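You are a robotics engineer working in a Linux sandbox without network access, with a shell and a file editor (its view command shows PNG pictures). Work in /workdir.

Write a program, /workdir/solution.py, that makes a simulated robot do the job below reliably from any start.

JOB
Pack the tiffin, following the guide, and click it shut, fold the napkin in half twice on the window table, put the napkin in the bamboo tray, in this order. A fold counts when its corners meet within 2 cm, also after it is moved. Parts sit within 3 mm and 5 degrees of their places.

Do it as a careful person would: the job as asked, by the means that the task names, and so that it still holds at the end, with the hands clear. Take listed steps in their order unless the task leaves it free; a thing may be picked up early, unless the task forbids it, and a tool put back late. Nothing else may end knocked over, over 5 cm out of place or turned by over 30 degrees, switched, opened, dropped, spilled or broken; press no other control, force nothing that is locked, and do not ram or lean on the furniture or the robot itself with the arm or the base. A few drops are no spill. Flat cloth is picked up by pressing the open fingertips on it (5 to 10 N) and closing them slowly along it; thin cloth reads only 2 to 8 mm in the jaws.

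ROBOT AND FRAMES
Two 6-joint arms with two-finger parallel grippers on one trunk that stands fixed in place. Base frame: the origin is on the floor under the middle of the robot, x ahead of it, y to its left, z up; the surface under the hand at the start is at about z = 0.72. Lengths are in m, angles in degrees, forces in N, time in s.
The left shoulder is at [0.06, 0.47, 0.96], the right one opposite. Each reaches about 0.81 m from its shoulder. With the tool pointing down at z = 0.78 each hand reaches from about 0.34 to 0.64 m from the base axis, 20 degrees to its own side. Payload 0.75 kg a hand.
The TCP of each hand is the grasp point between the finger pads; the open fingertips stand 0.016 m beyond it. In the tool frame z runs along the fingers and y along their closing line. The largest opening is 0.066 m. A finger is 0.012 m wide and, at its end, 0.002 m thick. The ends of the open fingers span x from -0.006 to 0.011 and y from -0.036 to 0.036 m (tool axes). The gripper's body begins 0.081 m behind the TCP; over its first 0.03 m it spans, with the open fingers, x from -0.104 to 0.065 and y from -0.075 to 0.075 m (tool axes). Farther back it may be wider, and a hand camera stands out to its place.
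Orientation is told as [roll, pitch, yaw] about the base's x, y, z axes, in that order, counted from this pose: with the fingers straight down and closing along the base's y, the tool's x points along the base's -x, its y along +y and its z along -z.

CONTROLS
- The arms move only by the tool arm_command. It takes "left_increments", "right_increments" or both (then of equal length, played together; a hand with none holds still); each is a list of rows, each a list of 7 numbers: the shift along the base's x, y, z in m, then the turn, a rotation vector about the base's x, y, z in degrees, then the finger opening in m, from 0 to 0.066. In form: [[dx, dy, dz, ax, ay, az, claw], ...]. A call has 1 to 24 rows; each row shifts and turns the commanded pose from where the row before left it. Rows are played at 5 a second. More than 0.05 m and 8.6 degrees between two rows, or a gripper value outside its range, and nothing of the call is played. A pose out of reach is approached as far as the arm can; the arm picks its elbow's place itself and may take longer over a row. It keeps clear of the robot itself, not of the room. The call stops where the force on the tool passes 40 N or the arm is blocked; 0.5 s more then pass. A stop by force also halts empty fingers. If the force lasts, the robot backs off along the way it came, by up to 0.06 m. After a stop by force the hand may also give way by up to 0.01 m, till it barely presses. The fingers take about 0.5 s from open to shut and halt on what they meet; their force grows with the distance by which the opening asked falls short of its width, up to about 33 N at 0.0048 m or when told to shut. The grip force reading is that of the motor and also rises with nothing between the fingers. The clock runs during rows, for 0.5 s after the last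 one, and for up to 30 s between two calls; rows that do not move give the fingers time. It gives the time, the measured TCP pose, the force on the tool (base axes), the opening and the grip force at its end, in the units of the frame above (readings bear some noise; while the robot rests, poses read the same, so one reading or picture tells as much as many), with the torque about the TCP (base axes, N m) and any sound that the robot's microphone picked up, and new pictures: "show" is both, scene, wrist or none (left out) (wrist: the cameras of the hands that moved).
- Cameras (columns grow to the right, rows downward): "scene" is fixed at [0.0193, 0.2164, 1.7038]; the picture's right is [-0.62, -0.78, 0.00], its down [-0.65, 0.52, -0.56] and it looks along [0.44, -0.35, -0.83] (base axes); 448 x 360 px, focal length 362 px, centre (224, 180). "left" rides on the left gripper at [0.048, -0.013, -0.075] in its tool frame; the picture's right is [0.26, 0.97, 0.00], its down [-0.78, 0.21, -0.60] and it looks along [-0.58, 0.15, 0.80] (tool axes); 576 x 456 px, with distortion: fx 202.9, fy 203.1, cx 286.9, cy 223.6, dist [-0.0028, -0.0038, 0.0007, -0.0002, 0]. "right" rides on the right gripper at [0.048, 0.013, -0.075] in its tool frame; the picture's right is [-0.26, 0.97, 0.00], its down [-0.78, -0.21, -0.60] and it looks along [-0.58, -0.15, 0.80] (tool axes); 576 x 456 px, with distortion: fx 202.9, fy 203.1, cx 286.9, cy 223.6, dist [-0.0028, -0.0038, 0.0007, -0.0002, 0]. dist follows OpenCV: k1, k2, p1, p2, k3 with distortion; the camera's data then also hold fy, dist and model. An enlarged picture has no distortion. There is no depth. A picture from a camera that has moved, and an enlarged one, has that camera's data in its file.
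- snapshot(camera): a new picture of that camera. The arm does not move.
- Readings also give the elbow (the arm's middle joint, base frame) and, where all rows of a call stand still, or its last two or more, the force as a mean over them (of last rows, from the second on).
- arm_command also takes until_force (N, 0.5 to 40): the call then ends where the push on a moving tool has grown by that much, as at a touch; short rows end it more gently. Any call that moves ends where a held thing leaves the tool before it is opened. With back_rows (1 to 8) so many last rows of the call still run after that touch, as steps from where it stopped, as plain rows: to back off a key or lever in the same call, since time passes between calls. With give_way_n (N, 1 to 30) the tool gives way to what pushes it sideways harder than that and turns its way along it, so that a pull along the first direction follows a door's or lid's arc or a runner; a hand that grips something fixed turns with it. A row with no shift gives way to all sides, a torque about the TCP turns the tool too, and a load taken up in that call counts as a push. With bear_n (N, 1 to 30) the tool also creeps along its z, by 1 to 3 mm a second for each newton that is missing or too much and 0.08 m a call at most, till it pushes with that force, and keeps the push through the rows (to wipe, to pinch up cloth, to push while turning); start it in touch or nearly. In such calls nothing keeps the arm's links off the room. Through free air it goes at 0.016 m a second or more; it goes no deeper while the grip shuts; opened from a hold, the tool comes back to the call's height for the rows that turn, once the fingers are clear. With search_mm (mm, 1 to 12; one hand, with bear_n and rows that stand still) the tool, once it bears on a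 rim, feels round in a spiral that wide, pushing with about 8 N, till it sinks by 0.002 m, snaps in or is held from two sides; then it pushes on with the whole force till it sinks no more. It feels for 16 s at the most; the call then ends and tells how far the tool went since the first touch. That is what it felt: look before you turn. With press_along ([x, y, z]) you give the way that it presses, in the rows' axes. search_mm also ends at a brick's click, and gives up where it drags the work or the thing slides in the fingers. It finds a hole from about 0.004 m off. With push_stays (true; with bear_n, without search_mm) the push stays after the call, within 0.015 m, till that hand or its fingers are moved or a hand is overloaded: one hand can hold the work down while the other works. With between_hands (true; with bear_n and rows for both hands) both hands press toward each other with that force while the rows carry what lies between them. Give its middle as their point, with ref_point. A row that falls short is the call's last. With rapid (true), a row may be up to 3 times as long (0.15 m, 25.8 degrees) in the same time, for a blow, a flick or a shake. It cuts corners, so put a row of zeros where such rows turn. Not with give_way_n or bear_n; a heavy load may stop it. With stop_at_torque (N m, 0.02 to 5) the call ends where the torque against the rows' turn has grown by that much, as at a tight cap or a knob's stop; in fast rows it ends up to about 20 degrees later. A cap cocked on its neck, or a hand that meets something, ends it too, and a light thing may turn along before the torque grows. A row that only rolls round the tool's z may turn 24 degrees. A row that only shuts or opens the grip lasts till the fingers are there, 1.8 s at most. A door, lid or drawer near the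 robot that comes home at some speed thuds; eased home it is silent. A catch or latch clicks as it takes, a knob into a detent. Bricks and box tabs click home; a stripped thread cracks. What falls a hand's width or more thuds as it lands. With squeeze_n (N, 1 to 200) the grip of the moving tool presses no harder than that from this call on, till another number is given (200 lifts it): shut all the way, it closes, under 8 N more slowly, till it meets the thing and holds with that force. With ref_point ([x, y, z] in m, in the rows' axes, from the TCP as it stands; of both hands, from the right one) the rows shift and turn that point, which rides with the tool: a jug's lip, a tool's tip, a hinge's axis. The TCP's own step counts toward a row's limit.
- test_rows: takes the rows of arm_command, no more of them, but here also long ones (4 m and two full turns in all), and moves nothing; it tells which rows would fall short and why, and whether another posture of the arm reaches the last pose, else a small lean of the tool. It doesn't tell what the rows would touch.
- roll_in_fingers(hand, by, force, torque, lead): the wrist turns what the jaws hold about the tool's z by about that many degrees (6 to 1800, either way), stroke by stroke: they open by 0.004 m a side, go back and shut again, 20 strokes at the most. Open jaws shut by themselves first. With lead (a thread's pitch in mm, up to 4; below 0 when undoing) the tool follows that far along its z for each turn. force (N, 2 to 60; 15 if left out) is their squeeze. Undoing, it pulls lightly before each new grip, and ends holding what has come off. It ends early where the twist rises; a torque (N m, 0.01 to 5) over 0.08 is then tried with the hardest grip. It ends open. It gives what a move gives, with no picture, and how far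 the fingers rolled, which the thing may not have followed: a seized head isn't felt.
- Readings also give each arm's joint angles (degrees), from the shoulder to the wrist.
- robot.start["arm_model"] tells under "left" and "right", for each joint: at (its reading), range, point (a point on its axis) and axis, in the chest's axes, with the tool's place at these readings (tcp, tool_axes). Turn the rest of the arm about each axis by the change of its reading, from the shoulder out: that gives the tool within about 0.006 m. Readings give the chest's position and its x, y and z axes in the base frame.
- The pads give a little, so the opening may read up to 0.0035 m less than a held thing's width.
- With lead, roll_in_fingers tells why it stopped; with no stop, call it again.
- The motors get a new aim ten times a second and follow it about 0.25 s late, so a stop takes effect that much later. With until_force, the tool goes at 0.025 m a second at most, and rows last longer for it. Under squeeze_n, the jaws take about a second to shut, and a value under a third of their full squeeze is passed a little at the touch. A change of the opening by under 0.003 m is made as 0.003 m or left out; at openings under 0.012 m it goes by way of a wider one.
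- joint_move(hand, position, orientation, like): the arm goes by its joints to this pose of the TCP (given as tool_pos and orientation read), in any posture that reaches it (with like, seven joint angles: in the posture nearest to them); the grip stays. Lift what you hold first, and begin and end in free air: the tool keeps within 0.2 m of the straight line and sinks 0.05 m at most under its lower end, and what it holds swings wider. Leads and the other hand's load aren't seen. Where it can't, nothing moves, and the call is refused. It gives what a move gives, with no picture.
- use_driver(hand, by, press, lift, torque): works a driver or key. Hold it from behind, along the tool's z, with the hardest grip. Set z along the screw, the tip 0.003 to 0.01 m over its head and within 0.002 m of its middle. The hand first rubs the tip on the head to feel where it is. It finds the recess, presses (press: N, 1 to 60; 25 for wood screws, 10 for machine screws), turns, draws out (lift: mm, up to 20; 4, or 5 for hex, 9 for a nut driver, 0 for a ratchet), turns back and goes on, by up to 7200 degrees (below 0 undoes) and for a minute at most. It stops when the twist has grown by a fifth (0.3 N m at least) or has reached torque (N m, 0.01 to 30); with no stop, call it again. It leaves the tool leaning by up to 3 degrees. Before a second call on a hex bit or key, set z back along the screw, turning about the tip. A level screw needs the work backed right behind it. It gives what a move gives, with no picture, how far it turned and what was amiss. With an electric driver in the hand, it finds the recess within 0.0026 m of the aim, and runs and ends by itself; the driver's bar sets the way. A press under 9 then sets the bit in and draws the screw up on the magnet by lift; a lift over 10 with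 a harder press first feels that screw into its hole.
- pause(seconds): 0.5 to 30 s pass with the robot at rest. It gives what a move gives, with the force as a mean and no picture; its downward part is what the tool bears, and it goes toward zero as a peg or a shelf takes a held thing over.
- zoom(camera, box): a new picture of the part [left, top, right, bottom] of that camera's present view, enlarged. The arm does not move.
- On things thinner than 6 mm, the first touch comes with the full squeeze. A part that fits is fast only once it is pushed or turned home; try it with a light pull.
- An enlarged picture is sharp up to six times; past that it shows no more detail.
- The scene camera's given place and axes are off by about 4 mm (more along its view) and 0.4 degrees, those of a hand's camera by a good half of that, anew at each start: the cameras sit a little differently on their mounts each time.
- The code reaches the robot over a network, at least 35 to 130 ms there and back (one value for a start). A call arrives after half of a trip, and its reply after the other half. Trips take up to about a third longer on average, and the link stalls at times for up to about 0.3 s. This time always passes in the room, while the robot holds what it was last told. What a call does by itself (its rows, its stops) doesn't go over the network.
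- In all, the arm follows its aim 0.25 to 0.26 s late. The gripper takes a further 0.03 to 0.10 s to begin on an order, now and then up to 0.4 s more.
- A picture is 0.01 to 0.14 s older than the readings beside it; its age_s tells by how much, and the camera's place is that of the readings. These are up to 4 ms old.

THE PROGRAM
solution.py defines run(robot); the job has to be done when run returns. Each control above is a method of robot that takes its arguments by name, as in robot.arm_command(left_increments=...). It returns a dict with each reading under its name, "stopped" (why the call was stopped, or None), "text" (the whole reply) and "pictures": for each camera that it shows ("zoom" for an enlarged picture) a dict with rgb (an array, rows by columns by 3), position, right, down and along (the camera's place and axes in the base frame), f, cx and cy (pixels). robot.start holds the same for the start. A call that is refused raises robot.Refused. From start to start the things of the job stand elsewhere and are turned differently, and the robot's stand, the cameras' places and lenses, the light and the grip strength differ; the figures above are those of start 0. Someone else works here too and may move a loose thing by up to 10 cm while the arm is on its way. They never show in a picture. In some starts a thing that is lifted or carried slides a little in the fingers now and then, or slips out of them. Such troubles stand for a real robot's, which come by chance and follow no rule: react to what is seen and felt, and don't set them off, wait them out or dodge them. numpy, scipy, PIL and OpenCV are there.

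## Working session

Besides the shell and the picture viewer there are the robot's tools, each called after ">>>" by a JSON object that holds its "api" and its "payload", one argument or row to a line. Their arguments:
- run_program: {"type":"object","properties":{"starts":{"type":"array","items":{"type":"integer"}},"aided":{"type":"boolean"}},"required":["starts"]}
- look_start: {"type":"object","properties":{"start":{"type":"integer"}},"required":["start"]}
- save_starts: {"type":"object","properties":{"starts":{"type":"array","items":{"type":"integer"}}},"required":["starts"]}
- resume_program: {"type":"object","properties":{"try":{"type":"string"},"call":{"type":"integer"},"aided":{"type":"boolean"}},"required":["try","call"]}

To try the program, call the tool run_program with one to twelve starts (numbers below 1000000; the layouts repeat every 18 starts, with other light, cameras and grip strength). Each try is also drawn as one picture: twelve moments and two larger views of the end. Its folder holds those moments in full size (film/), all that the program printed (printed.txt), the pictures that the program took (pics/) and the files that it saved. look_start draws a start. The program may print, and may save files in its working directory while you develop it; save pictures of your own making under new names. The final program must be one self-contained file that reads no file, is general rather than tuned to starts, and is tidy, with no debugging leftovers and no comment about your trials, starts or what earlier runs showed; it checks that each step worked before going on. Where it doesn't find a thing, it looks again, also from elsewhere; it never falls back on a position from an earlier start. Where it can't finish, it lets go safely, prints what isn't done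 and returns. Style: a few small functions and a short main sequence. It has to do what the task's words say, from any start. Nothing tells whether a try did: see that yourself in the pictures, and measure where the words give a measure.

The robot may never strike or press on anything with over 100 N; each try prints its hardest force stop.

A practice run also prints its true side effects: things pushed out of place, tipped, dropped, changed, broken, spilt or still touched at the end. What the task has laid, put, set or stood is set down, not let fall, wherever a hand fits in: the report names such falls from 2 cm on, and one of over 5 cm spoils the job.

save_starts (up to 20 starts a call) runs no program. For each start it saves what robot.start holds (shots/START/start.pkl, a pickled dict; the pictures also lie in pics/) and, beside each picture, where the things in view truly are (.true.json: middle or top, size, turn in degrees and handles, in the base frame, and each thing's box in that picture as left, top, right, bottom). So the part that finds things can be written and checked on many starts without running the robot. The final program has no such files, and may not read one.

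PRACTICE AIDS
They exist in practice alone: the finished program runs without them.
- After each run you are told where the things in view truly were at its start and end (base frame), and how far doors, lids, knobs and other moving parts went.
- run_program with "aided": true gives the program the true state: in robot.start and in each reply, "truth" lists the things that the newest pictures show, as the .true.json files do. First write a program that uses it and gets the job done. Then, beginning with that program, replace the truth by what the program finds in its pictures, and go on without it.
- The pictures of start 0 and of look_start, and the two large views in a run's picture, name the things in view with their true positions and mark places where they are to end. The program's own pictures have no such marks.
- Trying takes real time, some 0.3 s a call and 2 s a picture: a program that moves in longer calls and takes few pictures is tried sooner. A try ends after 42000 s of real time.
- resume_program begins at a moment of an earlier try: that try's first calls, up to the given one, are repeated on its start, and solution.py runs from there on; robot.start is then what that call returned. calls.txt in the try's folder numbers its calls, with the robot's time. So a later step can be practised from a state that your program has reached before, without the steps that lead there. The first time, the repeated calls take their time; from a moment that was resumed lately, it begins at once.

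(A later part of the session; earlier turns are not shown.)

View /workdir/runs/070_start4/m.png

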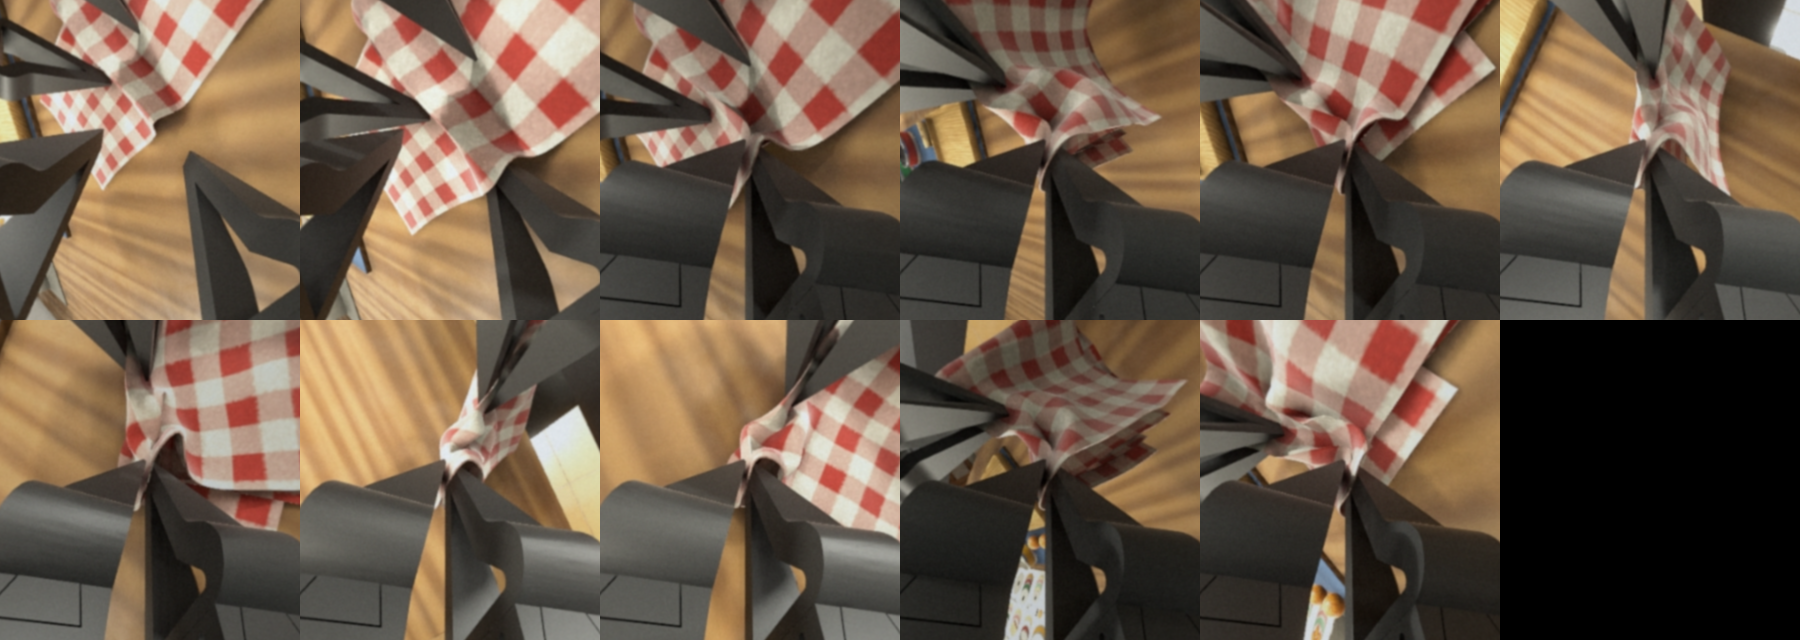

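```bash
cd /workdir && python3 - <<'E'
import pickle,cv2,numpy as np
st=pickle.load(open('runs/070_start4/state.pkl','rb'))
L=[e for e in st['log'] if e['side']=='left']
a=np.radians(-59); ac=np.array([np.cos(a),np.sin(a),0]); inw=np.array([np.sin(a),-np.cos(a),0])
c0=None
for e in L[:6]:
    c=np.array([o for o in e['truth'] if o['name']=='napkin'][0]['own_corners']); c0=c if c0 is None else c0
    print((1e3*(c-c0)@ac).round(),(1e3*(c-c0)@inw).round(),(1e3*c[:,2]-720).round())
ims=[cv2.resize(e['pic']['rgb'][140:290,220:390,::-1],None,fx=3.2,fy=3.2,interpolation=cv2.INTER_CUBIC) for e in L[:6]]
cv2.imwrite('v/a.png',np.vstack([np.hstack(ims[:3]),np.hstack(ims[3:6])]))
E
```

```text
[0. 0. 0. 0.] [0. 0. 0. 0.] [2. 1. 2. 4.]
[1. 0. 0. 1.] [-1.  0.  0. -2.] [2. 1. 2. 4.]
[ 1. -0. -2.  2.] [-1. -1. -1. -3.] [2. 1. 2. 4.]
[   4. -219. -221.  -17.] [ 8. 12.  3. -4.] [18. 47. 57. 47.]
[  33. -156. -144.   35.] [27. 27. 17. 34.] [1. 1. 1. 4.]
[   7. -212. -215.  -36.] [ -5.  -0.  -8. -19.] [ 9. 39. 50. 61.]
```

View /workdir/v/a.png

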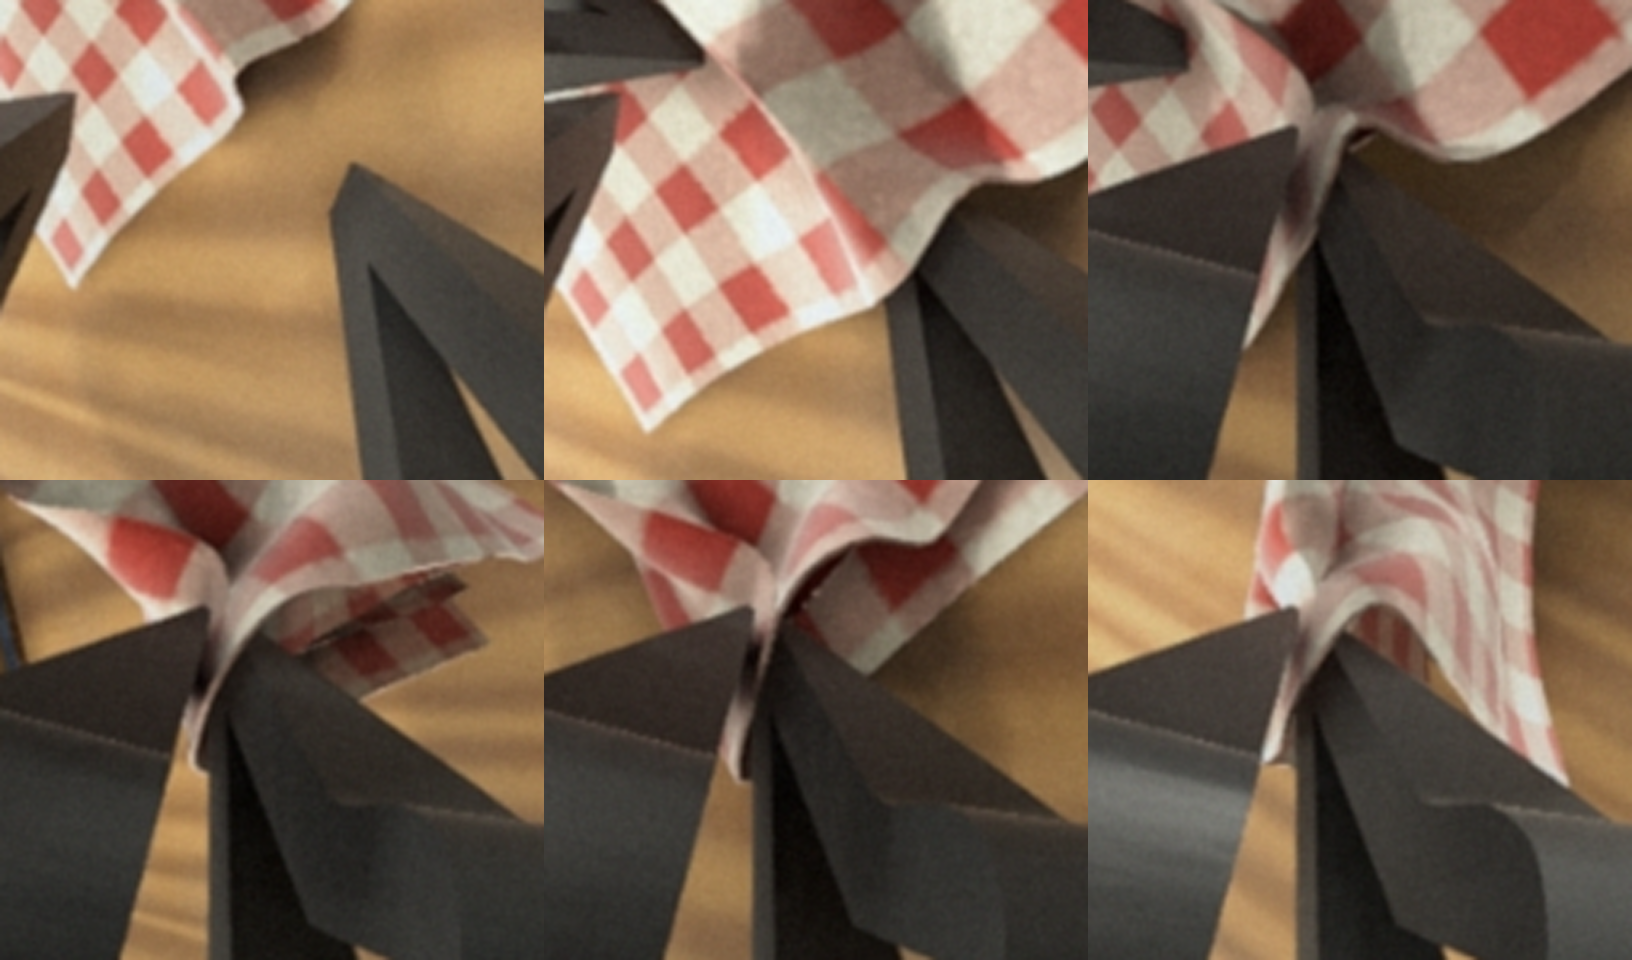

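```bash
cd /workdir && python3 - <<'E'
t=open('t27.py').read()
t=t.replace("ah=box.angle+.5; rot=hand_pose(ah+np.pi/2,.75,ah)","ah=box.angle+.55; rot=hand_pose(ah+np.pi/2,.85,ah)")
t=t.replace("np.linspace(.066,.042,8)","np.linspace(.066,.036,9)").replace("((-.012,.005),(.012,.005))","((-.012,.004),(.026,.004))").replace("((.03,.012,.008),(.016,.014,.013),(0,.015,.018))","((.03,.027,.008),(.016,.027,.013),(0,.027,.018))")
t=t.replace("edge+way*heading(box.angle+.25)","edge-.002*across+way*heading(box.angle+.25)")
t=t.replace("meas('clamp',0,[]);","meas('clamp',0,[]); rot=hand_pose(ah+np.pi/2,.72,ah);").replace("for r in (0,.8,1.5,-.5)","for r in (0,-.5,.8,-1.)").replace("R.opening,L.opening=.066,.044","R.opening,L.opening=.066,.04").replace("rot,.044),within","rot,.04),within").replace("-.008*inward","-.004*inward")
t=t.replace("v.rgb[40:360,140:440,::-1].clip(0,255).astype(np.uint8)","cv2.resize(v.rgb[120:300,220:390,::-1].clip(0,255).astype(np.uint8),None,fx=1.7,fy=1.7)")
open('t27.py','w').write(t)
E
cat t_common.py t27.py > t.py; ./build.sh t.py; DRY=1 python3 dry.py 4 2>&1 | tail -1
```

```text
roll -1.0 0.002 0.002dry ok 84.8 38
```

>>> {"api": "resume_program", "payload": {
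  "try": "067_start4",
  "call": 73,
  "aided": true
}}

```text
start 4: the program ran to its end; ended at 226 s after 79 calls; force stops 0; side effects: tf napkin is still touched; picture: runs/071_start4/film.png
truly, at the start (base frame, m): yellow rice tin middle [0.528, -0.429, 0.752], turned -90.0 degrees; roti roll middle [0.309, -0.409, 0.739], turned 97.0 degrees; roti roll middle [0.431, -0.532, 0.739], turned -172.0 degrees; roti roll middle [0.412, -0.43, 0.739], turned 0.0 degrees; laddoo sweet middle [0.498, -0.219, 0.747], turned -90.0 degrees; laddoo sweet middle [0.498, -0.294, 0.747], turned -90.0 degrees; laddoo sweet middle [0.593, -0.217, 0.747], turned 163.0 degrees; laddoo sweet middle [0.593, -0.297, 0.747], turned -177.0 degrees; red tiffin tin middle [0.333, -0.567, 0.752], turned -90.0 degrees; green tiffin tin middle [0.419, -0.693, 0.755], turned -90.0 degrees; tiffin lid middle [0.518, -0.579, 0.744], turned -90.0 degrees; napkin middle [0.361, 0.124, 0.72], its own corners [[0.215, 0.247, 0.721], [0.236, -0.013, 0.721], [0.498, 0.005, 0.721], [0.477, 0.264, 0.722]], 100% lying open; window table top [0.605, -0.45, 0.72], turned -90.0 degrees; tray top [0.364, -0.257, 0.733], turned -90.0 degrees; bamboo tray middle [0.364, -0.257, 0.739], turned -90.0 degrees; blue board middle [0.433, -0.455, 0.724], turned -90.0 degrees
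truly, at the end (base frame, m): yellow rice tin middle [0.528, -0.429, 0.752], turned -90.0 degrees; roti roll middle [0.309, -0.409, 0.739], turned 97.0 degrees; roti roll middle [0.431, -0.532, 0.739], turned -172.0 degrees; roti roll middle [0.412, -0.43, 0.739], turned 0.0 degrees; laddoo sweet middle [0.498, -0.219, 0.747], turned -90.0 degrees; laddoo sweet middle [0.498, -0.294, 0.747], turned -90.0 degrees; laddoo sweet middle [0.593, -0.217, 0.747], turned 163.0 degrees; laddoo sweet middle [0.593, -0.297, 0.747], turned -177.0 degrees; red tiffin tin middle [0.333, -0.567, 0.752], turned -90.0 degrees; green tiffin tin middle [0.419, -0.693, 0.755], turned -90.0 degrees; tiffin lid middle [0.518, -0.579, 0.744], turned -90.0 degrees; napkin middle [0.385, 0.028, 0.727], its own corners [[0.396, 0.129, 0.722], [0.429, 0.088, 0.722], [0.446, 0.072, 0.721], [0.401, 0.117, 0.724]], 26% lying open; window table top [0.605, -0.45, 0.72], turned -90.0 degrees; tray top [0.364, -0.257, 0.733], turned -90.0 degrees; bamboo tray middle [0.364, -0.257, 0.739], turned -90.0 degrees; blue board middle [0.433, -0.455, 0.724], turned -90.0 degrees
edge [-7,5]
w 0.0019 0.0022

roll 0 hang [[5,18,-7]] down [[34,15,-7],[-4,11,5]] MAX 51 0.0019 0.0022
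roll -0.5 hang [[23,21,0]] down [[35,19,3],[3,6,5]] MAX 55 0.0019 0.0022
roll 0.8 hang [[-9,25,-8]] down [[27,22,1],[-2,7,4]] MAX 49 0.0019 0.0022
roll -1.0 hang [[39,19,3]] down [[56,18,5],[14,3,4]] MAX 76 0.0019 0.0026
```

View /workdir/runs/071_start4/m.png

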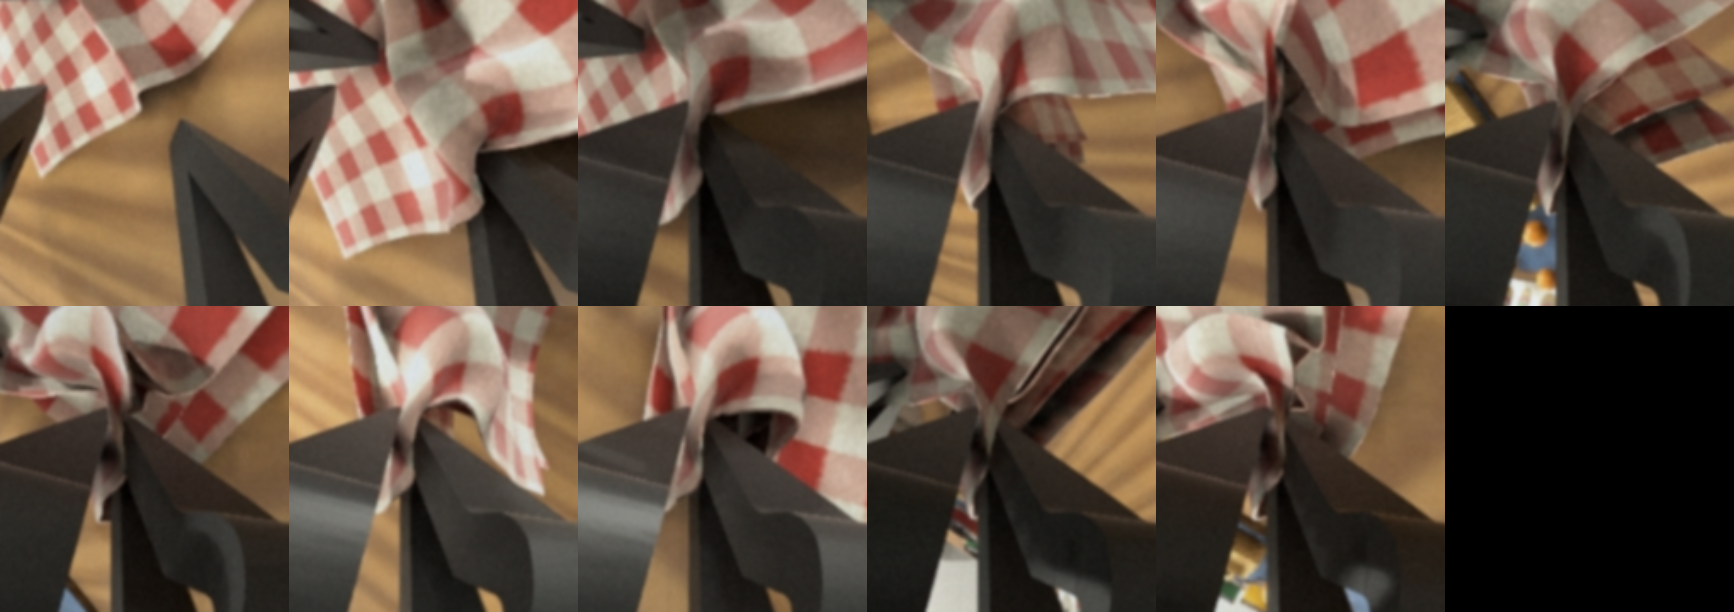

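```bash
cd /workdir && python3 - <<'E'
import pickle,cv2,numpy as np
from lib import *
np.set_printoptions(suppress=True)
ims=[]
for run in ('070','071'):
  st=pickle.load(open(f'runs/{run}_start4/state.pkl','rb'))
  class Rb: pass
  r=Rb(); r.start=pickle.load(open('shots/4/start.pkl','rb')); r.start['arm_model']=st['model']; A=Arm(r,'left'); A.offsets,A.mount=st['L']
  L=[e for e in st['log'] if e['side']=='left']
  a=np.radians(-59); ac=np.array([np.cos(a),np.sin(a),0]); inw=np.array([np.sin(a),-np.cos(a),0])
  c0=np.array([[366,179,722],[500,-45,721],[506,-42,722],[367,177,723]])/1e3
  for e in L[:4]:
    c=np.array([o for o in e['truth'] if o['name']=='napkin'][0]['own_corners']); A.q=e['q']; low=A.tip-e['width']/2*A.rot[:,1]*np.sign(A.rot[2,1])
    print((1e3*(c-c0)@ac).round(),(1e3*(c-c0)@inw).round(),(1e3*c[:,2]-720).round(),'low',(1e3*(low-c0.mean(0))@inw).round(),(1e3*(low-c0.mean(0))@ac).round(),round(low[2]*1e3-720,1))
E
ls runs/071_start4/pics | head -30 | paste -sd' '
```

```text
[19. -9. -8. 19.] [10.  0. -0. 10.] [2. 1. 2. 4.] low -35.0 -10.0 30.7
[19. -9. -8. 20.] [ 9.  0. -0.  8.] [2. 1. 2. 4.] low 11.0 11.0 4.8
[ 19. -10. -10.  20.] [ 9. -1. -1.  7.] [2. 1. 2. 4.] low 17.0 9.0 14.5
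[  23. -229. -229.    1.] [18. 12.  2.  5.] [18. 47. 57. 47.] low 16.0 -101.0 151.7
[ 13. -12. -12.  13.] [6. 3. 2. 5.] [2. 1. 2. 4.] low -34.0 -13.0 28.2
[ 14. -14. -13.  15.] [4. 1. 0. 3.] [2. 1. 2. 3.] low 15.0 7.0 5.3
[ 14. -14. -13.  15.] [4. 1. 0. 2.] [2. 1. 2. 3.] low 17.0 8.0 16.8
[ -18. -209. -206.  -14.] [ -5.  -8. -10. -13.] [39. 51. 62. 64.] low 12.0 -104.0 150.1
093_right.json 093_right.png 096_right.json 096_right.png 107_right.json 107_right.png 111_left.json 111_left.png 114_left.json 114_left.png 119_left.json 119_left.png 124_left.json 124_left.png 146_left.json 146_left.png 150_left.json 150_left.png 151_scene.json 151_scene.png 152_zoom.json 152_zoom.png 155_left.json 155_left.png 162_left.json 162_left.png 163_zoom.json 163_zoom.png 166_left.json 166_left.png
```

```bash
cd /workdir
cat > t28.py <<'E'
CASES={4:(P(.387,.030,TABLE_Z),-149),3:(P(.385,.037,TABLE_Z),-149),12:(P(.388,.038,TABLE_Z),-148)}
S=4; RL,LL,DEP,W1,IN,HT=.55,.3,-.002,.022,.016,.008
def run(robot):
    d=Dev(robot,'/workdir/data/s67_%d.pkl'%S); L,R=d.L,d.R; m=lambda v:str((np.array(v)*1e3).round().astype(int).tolist()).replace(' ',''); globals().update(DEBUG=lambda t,*a:print(t,m(list(a[0].values())),end=' ') if t=='pressed' else None)
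    if DRY: globals().update(stripes=lambda *a:0); Cloth.recentre=lambda s,b:b.middle; R.move(*R.reaching(P(.38,0,.94),hand_pose(1.5))); L.move(P(.33,.3,.96),hand_pose(.5))
    an=D(CASES[S][1]); box=Box(CASES[S][0],np.array([.13,.26]),an,turn(an*UP).T[:2]); (inward,across),back=box.axes,box.angle+np.pi; red=across; ims=[]
    def meas(tag,way,k):
        if DRY: return print(tag,np.degrees([L.q,R.q]).round().astype(int).tolist())
        v=d.look(L); c=corners(d); B=np.array([heading(way),heading(way+np.pi/2),UP]); ims.append(cv2.resize(v.rgb[120:300,200:400,::-1].clip(0,255).astype(np.uint8),None,fx=1.5,fy=1.5))
        if k: print(tag,m((np.array([[-.5,.5,.5,-.5],[-.5,-.5,.5,.5],[.5,-.5,.5,-.5]])@c@B.T)[:,k].T),end=' ')
        else: print(tag,m((c-c0)@across*[1,-1,-1,1]),end=' ')
        if len(k)==2: print('MAX',round(1e3*max(np.linalg.norm(u-q) for u in c for q in c)),end=' ')
    R.opening,L.opening=.066,.044; pose=R.reaching(box.middle+DEP*inward,hand_pose(box.angle,RL,back),back)
    press_astride(hover({R:pose},box,red),red)
    edge=at(R.tip-inward*((R.tip-box.middle)@inward+.065),TABLE_Z); rot=hand_pose(back,LL,box.angle)
    for out,rise in ((.01,.12),(0,.05)): L.move(*L.reaching(edge-out*inward+rise*UP,rot,back+np.pi/2+np.pi),within=.004)
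    view=d.look(L); c0=corners(d); shift=Cloth([view],edge,.06).recentre(box)-box.middle; edge=edge+inward*(shift@inward); print('edge',m([shift@inward]),end=' ')
    stroke([R],np.linspace(.066,W1,12)[1:]); meas('hump',0,[]); edge=edge+across*((R.tip-edge)@across)
    L.move(*tip_pose(edge+IN*inward+HT*UP,rot),step=.008,within=.002); meas('in',0,[])
    L.grip(0,6); meas('clamp',0,[]); pinch_layers(R,.018,.006); print('w',L.width,R.width)
    half=at(L.tip-R.tip,0)*.5; ahead=box.angle+np.pi/2; start=at((L.tip+R.tip)/2,TABLE_Z); way=SECOND_WAY; spin=wrap(way-ahead); end=P(.41,.02,TABLE_Z); run_=.14; begin=end-run_*heading(way)
    H=lambda r:{L:(half,leaning(r,ahead)@rot),R:(-half,leaning(r,ahead)@pose[1])}
    settle(carry(H(0),ahead,[(start+.03*UP,0)]),.003); cur=start; r0=0
    for r in (0,0,-.2):
        print('\nlean',r,end=' ')
        carry(H(r0),ahead,[(cur+(begin-cur)*k+.145*UP,spin) for k in (0,.5,1)]); h=H(r); carry(h,ahead,[(begin+.145*UP,spin)]*3); meas('hang',way,[2])
        pl=[(end+w*heading(way)+z*UP,spin) for w,z in ((.02-run_,.105),(-.1,.082),(-.04,.028),(0,.014))]
        settle(carry(h,ahead,pl,.012),.004); meas('down',way,[0,1]); print(L.width,R.width,[round(np.degrees(np.arcsin(A.rot[:,2]@heading(way)))) for A in (L,R)],end=''); cur,r0=end,r
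    let_go([L,R],way); meas('left',way,[0,1])
    if not DRY:
        ims+=[cv2.resize(d.scene(P(.39,.03,.74),.1)['pictures']['zoom']['rgb'][...,::-1],ims[0].shape[1::-1]),ims[0]*0]; cv2.imwrite('m.png',np.vstack([np.hstack(ims[:6]),np.hstack(ims[6:12])]))
    d.save()
E
cat t_common.py t28.py > t.py; ./build.sh t.py; DRY=1 python3 dry.py 4 2>&1 | tail -14
```

```text
in [[42, 62, 49, 17, 74, 65], [63, 49, 82, -40, 27, -118]]
clamp [[42, 62, 49, 17, 74, 65], [63, 49, 82, -40, 27, -118]]
w 0.002 0.002

lean 0 hang [[38, 27, 88, 16, 72, 58], [74, 52, 48, -27, 61, -127]]
down [[43, 63, 47, 18, 72, 62], [63, 47, 87, -44, 27, -113]]
0.002 0.002 [4, 0]
lean 0 hang [[38, 27, 88, 16, 72, 58], [74, 52, 48, -27, 60, -127]]
down [[43, 63, 47, 18, 72, 62], [63, 47, 87, -44, 27, -113]]
0.002 0.002 [4, 0]
lean -0.2 hang [[40, 34, 77, 11, 86, 65], [72, 45, 61, -21, 45, -125]]
down [[43, 63, 47, 18, 72, 62], [59, 45, 92, -35, 13, -118]]
0.002 0.002 [4, -10]left [[43, 66, 25, 17, 90, 67], [56, 29, 103, -21, 16, -134]]
dry ok 68.8 33
```

```bash
cd /workdir && cat t28.py && cat src/70_napkin.py
```

```text
CASES={4:(P(.387,.030,TABLE_Z),-149),3:(P(.385,.037,TABLE_Z),-149),12:(P(.388,.038,TABLE_Z),-148)}
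S=4; RL,LL,DEP,W1,IN,HT=.55,.3,-.002,.022,.016,.008
def run(robot):
    d=Dev(robot,'/workdir/data/s67_%d.pkl'%S); L,R=d.L,d.R; m=lambda v:str((np.array(v)*1e3).round().astype(int).tolist()).replace(' ',''); globals().update(DEBUG=lambda t,*a:print(t,m(list(a[0].values())),end=' ') if t=='pressed' else None)
    if DRY: globals().update(stripes=lambda *a:0); Cloth.recentre=lambda s,b:b.middle; R.move(*R.reaching(P(.38,0,.94),hand_pose(1.5))); L.move(P(.33,.3,.96),hand_pose(.5))
    an=D(CASES[S][1]); box=Box(CASES[S][0],np.array([.13,.26]),an,turn(an*UP).T[:2]); (inward,across),back=box.axes,box.angle+np.pi; red=across; ims=[]
    def meas(tag,way,k):
        if DRY: return print(tag,np.degrees([L.q,R.q]).round().astype(int).tolist())
        v=d.look(L); c=corners(d); B=np.array([heading(way),heading(way+np.pi/2),UP]); ims.append(cv2.resize(v.rgb[120:300,200:400,::-1].clip(0,255).astype(np.uint8),None,fx=1.5,fy=1.5))
        if k: print(tag,m((np.array([[-.5,.5,.5,-.5],[-.5,-.5,.5,.5],[.5,-.5,.5,-.5]])@c@B.T)[:,k].T),end=' ')
        else: print(tag,m((c-c0)@across*[1,-1,-1,1]),end=' ')
        if len(k)==2: print('MAX',round(1e3*max(np.linalg.norm(u-q) for u in c for q in c)),end=' ')
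    R.opening,L.opening=.066,.044; pose=R.reaching(box.middle+DEP*inward,hand_pose(box.angle,RL,back),back)
    press_astride(hover({R:pose},box,red),red)
    edge=at(R.tip-inward*((R.tip-box.middle)@inward+.065),TABLE_Z); rot=hand_pose(back,LL,box.angle)
    for out,rise in ((.01,.12),(0,.05)): L.move(*L.reaching(edge-out*inward+rise*UP,rot,back+np.pi/2+np.pi),within=.004)
    view=d.look(L); c0=corners(d); shift=Cloth([view],edge,.06).recentre(box)-box.middle; edge=edge+inward*(shift@inward); print('edge',m([shift@inward]),end=' ')
    stroke([R],np.linspace(.066,W1,12)[1:]); meas('hump',0,[]); edge=edge+across*((R.tip-edge)@across)
    L.move(*tip_pose(edge+IN*inward+HT*UP,rot),step=.008,within=.002); meas('in',0,[])
    L.grip(0,6); meas('clamp',0,[]); pinch_layers(R,.018,.006); print('w',L.width,R.width)
    half=at(L.tip-R.tip,0)*.5; ahead=box.angle+np.pi/2; start=at((L.tip+R.tip)/2,TABLE_Z); way=SECOND_WAY; spin=wrap(way-ahead); end=P(.41,.02,TABLE_Z); run_=.14; begin=end-run_*heading(way)
    H=lambda r:{L:(half,leaning(r,ahead)@rot),R:(-half,leaning(r,ahead)@pose[1])}
    settle(carry(H(0),ahead,[(start+.03*UP,0)]),.003); cur=start; r0=0
    for r in (0,0,-.2):
        print('\nlean',r,end=' ')
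        carry(H(r0),ahead,[(cur+(begin-cur)*k+.145*UP,spin) for k in (0,.5,1)]); h=H(r); carry(h,ahead,[(begin+.145*UP,spin)]*3); meas('hang',way,[2])
        pl=[(end+w*heading(way)+z*UP,spin) for w,z in ((.02-run_,.105),(-.1,.082),(-.04,.028),(0,.014))]
        settle(carry(h,ahead,pl,.012),.004); meas('down',way,[0,1]); print(L.width,R.width,[round(np.degrees(np.arcsin(A.rot[:,2]@heading(way)))) for A in (L,R)],end=''); cur,r0=end,r
    let_go([L,R],way); meas('left',way,[0,1])
    if not DRY:
        ims+=[cv2.resize(d.scene(P(.39,.03,.74),.1)['pictures']['zoom']['rgb'][...,::-1],ims[0].shape[1::-1]),ims[0]*0]; cv2.imwrite('m.png',np.vstack([np.hstack(ims[:6]),np.hstack(ims[6:12])]))
    d.save()


# ---------------------------------------------------------------- the napkin

NAPKIN, CHECKS = 0.26, 0.028                   # its side, and the period of its pattern
PRESS = dict(bear_n=9, press_along=[0, 0, -1])
FIRST_END, FIRST_WAY = np.array([0.345, 0.01, TABLE_Z]), np.radians(-150)      # where each crease is laid, and from which way
SECOND_END, SECOND_WAY = np.array([0.415, 0.01, TABLE_Z]), np.radians(-62)
DEPTH, HUMP, BIAS, SLANT = 0.005, 0.038, 0.009, 0.55
Box = namedtuple("Box", "middle sides angle axes")


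class Cloth:
    """Where some views show the napkin, on a plan round a point."""

    def __init__(self, views, centre, half=0.16, z=TABLE_Z + 0.002):
        self.plan = Plan(centre[:2], half, 0.001)
        votes = sum(self.vote(view, z) for view in views)
        mask = cv2.morphologyEx(np.uint8(votes > 0), cv2.MORPH_OPEN, disc(2))
        _, patches, sizes, _ = cv2.connectedComponentsWithStats(cv2.morphologyEx(mask, cv2.MORPH_CLOSE, disc(4)))
        self.mask = (patches > 0) & (sizes[patches, cv2.CC_STAT_AREA] > 1000)
        self.points = self.plan.xy[self.mask]
        rim = self.mask & (cv2.dilate(np.uint8((votes < 0) & ~self.mask), disc(1)) > 0)
        slope = np.stack(np.gradient(cv2.GaussianBlur(np.float32(self.mask), (0, 0), 3)), -1)
        self.rim, self.outward = self.plan.xy[rim], -unit(slope[rim] + 1e-9)

    def vote(self, view, z):
        """Above 0 for cloth (red checks, and what is not as yellow as wood beside them), below 0 for none."""
        rgb, seen = self.plan.lay(view, view.rgb, z)
        red, green, blue = np.moveaxis(rgb, 2, 0)
        total = rgb.sum(2) + 20
        seen = (seen > 0.5) & (total > 0.3 * np.percentile(total, 95))
        yellow = (green - blue) / total
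        checks = cv2.erode(np.uint8(seen & ((red - 2 * green + blue) / total > 0.1)), disc(2))
        if checks.sum() < 50:
            return -1.0 * seen
        near = cv2.dilate(checks, disc(26)) > 0
        pale = np.median(yellow[seen & (cv2.morphologyEx(checks, cv2.MORPH_CLOSE, disc(14)) > 0)])
        wood = np.float32(seen & (yellow > pale + 0.025))
        around = cv2.blur(yellow * wood, (61, 61)) / (cv2.blur(wood, (61, 61)) + 1e-6)
        cloth = near & (yellow < pale + np.maximum(0.025, 0.5 * (around - pale)))
        return seen * np.where(cloth | (checks > 0), 1.0, -0.9)

    def recentre(self, box):
        """A box's middle, moved so that its sides lie on the edges in sight."""
        middle = box.middle
        for axis, half in zip(box.axes, box.sides / 2):
            facing, along = self.outward @ axis[:2], (self.rim - middle[:2]) @ axis[:2]
            shifts = [np.median(along[sign * facing > 0.9]) - sign * half for sign in (1, -1) if (sign * facing > 0.9).sum() > 25]
            middle = middle + axis * np.mean(shifts or [0])
        return middle

    def box(self, near):
        """The rectangle that fits it, with its first axis near a bearing."""
        angle = near + wrap(np.angle(((self.outward @ [1, 1j]) ** 4).sum()) / 4 - near, np.pi / 2)
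        axes = turn(angle * UP).T[:2]
        along = self.points @ axes[:, :2].T
        low, high = np.percentile(along, [5, 95], axis=0)
        return Box(at((low + high) / 2 @ axes, TABLE_Z), (high - low) / 0.9, angle, axes)


def stripes(view, point, across, span):
    """How far a point lies past the beginning of a red stripe, judged from the checks within a span of it."""
    a, b = np.meshgrid(np.arange(-span, span, 0.001), np.arange(-0.03, 0.03, 0.001))
    pixels = view.project(at(point, TABLE_Z + 0.001) + a[..., None] * across + b[..., None] * np.cross(UP, across))
    seen = sample(view.free, pixels) > 0.5
    rgb, phases = sample(view.rgb, pixels)[seen], 2 * np.pi / CHECKS * np.c_[a[seen], b[seen]]
    waves = np.linalg.lstsq(np.c_[np.sin(phases), np.cos(phases), np.ones(len(rgb))], rgb @ [1, -2, 1] / (rgb.sum(1) + 20), rcond=None)[0]
    return np.arctan2(waves[2], waves[0]) * CHECKS / (2 * np.pi)


def survey(arm, guess, near=0.0):
    """The napkin's box from two views of one hand; and the first view."""
    arm.opening = OPEN
    for _ in range(3):
        views, side = [], np.sign(arm.shoulder[1])
        for yaw in (0.0, -side * np.pi / 2):
            spot = arm.shoulder + limited(at(guess - 0.03 * heading(yaw) - arm.shoulder, 0), 0.56)
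            arm.move(*arm.reaching(at(spot, TABLE_Z + 0.22), hand_pose(yaw)))
            views.append(look(arm))
        box = Cloth(views, guess, 0.33).box(near)
        DEBUG("survey", box)
        if gap(box.middle, guess) < 0.08:
            break
        guess = box.middle
    return box, views[0]


def hover(poses, box, red=None):
    """Bring the hands over their poses, and correct these by the edges and the stripes seen from there."""
    for arm, (pos, rot) in poses.items():
        arm.move(*arm.reaching(pos + rot @ TIP + 0.18 * UP, rot))
    settle({arm: arm.reaching(pos + rot @ TIP + 0.09 * UP, rot) for arm, (pos, rot) in poses.items()}, 0.01)
    better = {}
    for arm, (pos, rot) in poses.items():
        view = look(arm)
        shift = Cloth([view], arm.tip, 0.19).recentre(box) - box.middle
        DEBUG("hover", {arm: shift})
        if np.linalg.norm(shift) > 0.025:
            raise Mishap("the napkin has moved")
        if red is not None:
            shift = shift - red * stripes(view, pos + shift + rot @ TIP, red, 0.042)
        better[arm] = pos + shift, rot
    return better


def lift_off(arms, height):
    """Take the push off pressing hands and raise them straight up."""
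    goals = {arm: arm.pos[2] + height for arm in arms}
    for step in (0.012, *[max(0.003, height / 2)] * 16):
        if low := [arm for arm in arms if arm.pos[2] < goals[arm] - 0.0015]:
            play({arm: [[0, 0, step, 0, 0, 0, arm.opening]] for arm in low})


def levelling(arm):
    """The row that turns a hand about its fingertips till both stand equally high."""
    line = arm.rot[:, 1]
    spin = np.cross(line, at(line, 0))
    return [*np.cross(arm.rot @ TIP, spin), *np.degrees(spin), arm.opening]


def press_on(poses):
    """Set the open fingertips on the cloth at these poses, both pressing alike."""
    creep = {arm: 0.004 * unit(at(pos - arm.shoulder, 0)) for arm, (pos, _) in poses.items()}
    for height in (0.03, 0.014):
        settle({arm: (pos - creep[arm] + height * UP, rot) for arm, (pos, rot) in poses.items()}, height / 8)
    DEBUG("above", poses)
    play({arm: [[*-creep[arm] / 9, 0, 0, 0, arm.opening]] * 9 for arm in poses}, **PRESS)
    play({arm: [levelling(arm)] + [[0] * 6 + [arm.opening]] * 2 for arm in poses}, **PRESS)


def press_astride(poses, red):
    """Press the fingertips on, evenly on both sides of a middle line where a red stripe begins."""
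    for tolerance in (0.0025, 0.003, 0.004, CHECKS):
        press_on(poses)
        misses = {arm: stripes(look(arm), arm.tip, red, 0.042) for arm in poses}
        DEBUG("pressed", misses)
        poses = {arm: (pos - 0.7 * misses[arm] * red, rot) for arm, (pos, rot) in poses.items() if abs(misses[arm]) > tolerance}
        if not poses:
            return
        lift_off(poses, 0.016)


def stroke(arms, widths):
    """Move the pressed fingertips through these openings."""
    play({arm: [[0] * 6 + [width] for width in widths] for arm in arms}, **PRESS)
    for arm in arms:
        arm.opening = widths[-1]


def pinch_layer(arms):
    """With the fingertips pressed on, pinch up a single layer."""
    stroke(arms, [*np.linspace(0.036, 0.012, 7), 0, 0, 0])
    for _ in range(3):
        if halted := [arm for arm in arms if arm.width > 0.004]:
            DEBUG("shut", arms, [])
            stroke(halted, (0.026, 0.026, 0, 0, 0))
    DEBUG("shut", arms, [])
    if min(arm.width for arm in arms) < 0.0005:
        raise Mishap("the napkin is not in the fingers")


def pinch_layers(arm, ridge, rise):
    """With the fingertips pressed on, push all layers up into a ridge, ease off the table and take it by its faces."""
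    stroke([arm], [*np.linspace(arm.opening, ridge, 11)[1:], ridge])
    lift_off([arm], rise)
    arm.grip(0.0, 2)


def carry(holds, ahead, places, step=0.02):
    """Take what the hands hold through places, each a point for its middle and a turn; give the last poses.

    holds gives each hand's fingertips and orientation for the middle at the origin and no turn. A hand
    that has to lean for its reach does so about the held crease, which lies across the bearing `ahead`.
    """
    ways = {arm: [] for arm in holds}
    for point, spin in places:
        for arm, (tip, rot) in holds.items():
            tip, toward = point + turn(spin * UP) @ tip, ahead + spin
            toward += np.pi * (heading(toward) @ (tip - arm.shoulder) < 0)
            ways[arm].append(arm.reaching(tip, turn(spin * UP) @ rot, toward))
    sweep(ways, step)
    return {arm: way[-1] for arm, way in ways.items()}


def drape(holds, ahead, end, toward, run, drop):
    """Lift pinched cloth till it hangs, brush it along toward a bearing and lay it flat up to `end`; give the turn made."""
    start, spin = at(np.mean([arm.tip - tip for arm, (tip, _) in holds.items()], 0), TABLE_Z), wrap(toward - ahead)
    begin = end - run * heading(toward)
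    settle(carry(holds, ahead, [(start + 0.03 * UP, 0)]), 0.003)
    DEBUG("lifted", holds)
    carry(holds, ahead, [(start + (begin - start) * k + drop * UP, spin * k) for k in (0, 0.25, 0.5, 0.75, 1, 1, 1)])
    DEBUG("hang", toward)
    slope = [(end + way * heading(toward) + height * UP, spin) for way, height in ((0.02 - run, 0.105), (-0.1, 0.082), (-0.04, 0.028), (0, 0.014))]
    settle(carry(holds, ahead, slope, 0.012), 0.004)
    DEBUG("down", toward)
    return spin


def let_go(arms, toward):
    """Open the fingers a little, and tip the ridge over forward on the way up."""
    for arm in arms:
        arm.opening = 0.02
    play({arm: [[0] * 6 + [w] for w in (0.012, 0.02)] for arm in arms})
    sweep({arm: [(arm.pos + way * heading(toward) + rise * away(arm.rot), arm.rot) for way, rise in ((0.02, 0.02), (0.025, 0.08))] for arm in arms}, 0.01)


def slide_napkin(arm, middle, shift):
    """Press the open fingertips on the napkin and draw it along the table."""
    arm.opening = OPEN
    pos, rot = arm.reaching(middle + 0.07 * unit(shift), hand_pose(wrap(bearing(shift), np.pi)))
    arm.move(pos + 0.07 * UP, rot)
    press_on({arm: (pos, rot)})
    for _ in range(4):
        rest = at(pos + shift - arm.pos, 0)
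        count = int(np.linalg.norm(rest) / 0.008)
        if count > 1:
            play({arm: [[*rest / count, 0, 0, 0, OPEN]] * count}, bear_n=4, press_along=[0, 0, -1])
        DEBUG("slid", rest)
    settle({arm: (arm.pos + 0.08 * UP, arm.rot)}, 0.01)


def line_ends(left, right, box):
    """The hands' poses at both ends of the middle line that runs across the table; None if these are out of easy reach."""
    poses = {}
    for arm, yaw in ((left, box.angle - np.pi / 2), (right, box.angle + np.pi / 2)):
        poses[arm] = pos, rot = arm.reaching(box.middle - heading(yaw) * (box.sides[1] / 2 - 0.03), hand_pose(yaw, 0.21, yaw), yaw)
        if pos[0] < 0.29 or rot[2, 2] > -0.85 or any(arm.posture(pos + rise * UP, rot, 0.08) is None for rise in (0, 0.1)):
            return None
    return poses


def first_fold(left, right, box, red):
    """Pinch both ends of the middle line, let the halves hang together, and draw them toward the robot."""
    poses, left.opening, right.opening = line_ends(left, right, box), 0.04, 0.04
    press_astride(hover(poses, box, red * box.axes[0]), red * box.axes[0])
    pinch_layer(poses)
    half = at(left.tip - right.tip, 0) * 0.502
    drape({left: (half, poses[left][1]), right: (-half, poses[right][1])}, bearing(half) + np.pi / 2, FIRST_END, FIRST_WAY, 0.15, 0.145)
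    let_go(poses, FIRST_WAY)
    DEBUG("left", FIRST_WAY)


def jaw_pose(lower, rot, opening):
    """The pose that puts the lower fingertip of a leaning hand at a point."""
    return tip_pose(lower + opening / 2 * rot[:, 1] * np.sign(rot[2, 1]), rot)


def second_fold(left, right, box, red):
    """Hump the doubled napkin, take both layers of its open edge by their faces, let the ends hang, and draw them out."""
    (inward, across), back = box.axes, box.angle + np.pi
    right.opening, left.opening, red = 0.062, 0.044, red * across
    pose = right.reaching(box.middle + DEPTH * inward, hand_pose(box.angle, 0.4, back), back)
    press_astride(hover({right: pose}, box, red), red)
    edge, ahead = right.tip - inward * ((right.tip - box.middle) @ inward + box.sides[0] / 2), heading(box.angle + SLANT)
    edge, rot = at(edge, TABLE_Z), hand_pose(bearing(ahead) + np.pi / 2, 0.72, bearing(ahead))
    for out, rise in ((0.08, 0.1), (0.035, 0.03)):
        left.move(*jaw_pose(edge - out * ahead + rise * UP, rot, left.opening), within=0.004)
    view = look(left)
    shift = Cloth([view], edge, 0.06).recentre(box) - box.middle
    edge = edge + inward * (shift @ inward)
    edge = edge - red * stripes(view, edge + 0.032 * inward, red, 0.042) - BIAS * across
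    DEBUG("edge", shift, edge - box.middle, box)
    stroke([right], np.linspace(0.062, HUMP, 8)[1:])
    DEBUG("see", "hump")
    for way, rise in ((-0.014, 0.005), (0.011, 0.004)):
        left.move(*jaw_pose(edge + way * inward + rise * UP, rot, left.opening), step=0.008, within=0.002)
    DEBUG("see", "in")
    for left.opening, way, rise in ((0.03, 0.012, 0.006), (0.016, 0.014, 0.01), (0.0, 0.016, 0.016)):
        left.move(*jaw_pose(edge + way * inward + rise * UP, rot, left.opening), step=0.006)
    DEBUG("see", "clamp")
    pinch_layers(right, 0.018, 0.006)
    DEBUG("shut", [left, right], [])
    half = at(left.tip - right.tip, 0) * 0.49
    drape({left: (half + 0.002 * UP, rot), right: (-half, pose[1])}, box.angle + np.pi / 2, SECOND_END, SECOND_WAY, 0.14, 0.153)
    DEBUG("see", "down")
    let_go([right], SECOND_WAY)
    left.grip(0.018, 3)
    left.move(left.pos + 0.035 * heading(SECOND_WAY + np.pi / 2), step=0.008)
    left.move(left.pos + 0.08 * away(left.rot))
    DEBUG("left", SECOND_WAY)


def put_napkin(arm, box, tray):
    """Pinch the folded napkin at its crease and draw it over the rim into the tray."""
    arm.opening, inward = 0.062, turn(wrap(tray.yaw, np.pi / 2) * UP)[:, 1]
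    pose = arm.reaching(box.middle - (box.sides[1] / 2 - 0.024) * box.axes[1], hand_pose(box.angle), box.angle)
    press_on(hover({arm: pose}, box))
    pinch_layers(arm, 0.02, 0.004)
    DEBUG("shut", [arm], [])
    way = [(at(arm.tip, TABLE_Z + 0.025), 0)]
    way += [(at(tray.pos + along * inward, z), wrap(tray.yaw - box.angle, np.pi / 2))
            for along, z in ((0.115, 0.775), (0.075, 0.77), (-0.031, 0.763), (-0.031, 0.745))]
    settle(carry({arm: (np.zeros(3), pose[1])}, box.angle - np.pi / 2, way, 0.01), 0.003)
    DEBUG("down", -np.pi / 2)
    play({arm: [[0] * 6 + [width] for width in (*[0] * 6, *np.linspace(0.01, 0.062, 6))]}, **dict(PRESS, bear_n=5))
    arm.opening = 0.062
    settle({arm: (arm.pos + 0.1 * UP, arm.rot)}, 0.01)
    DEBUG("left", -np.pi / 2)
```

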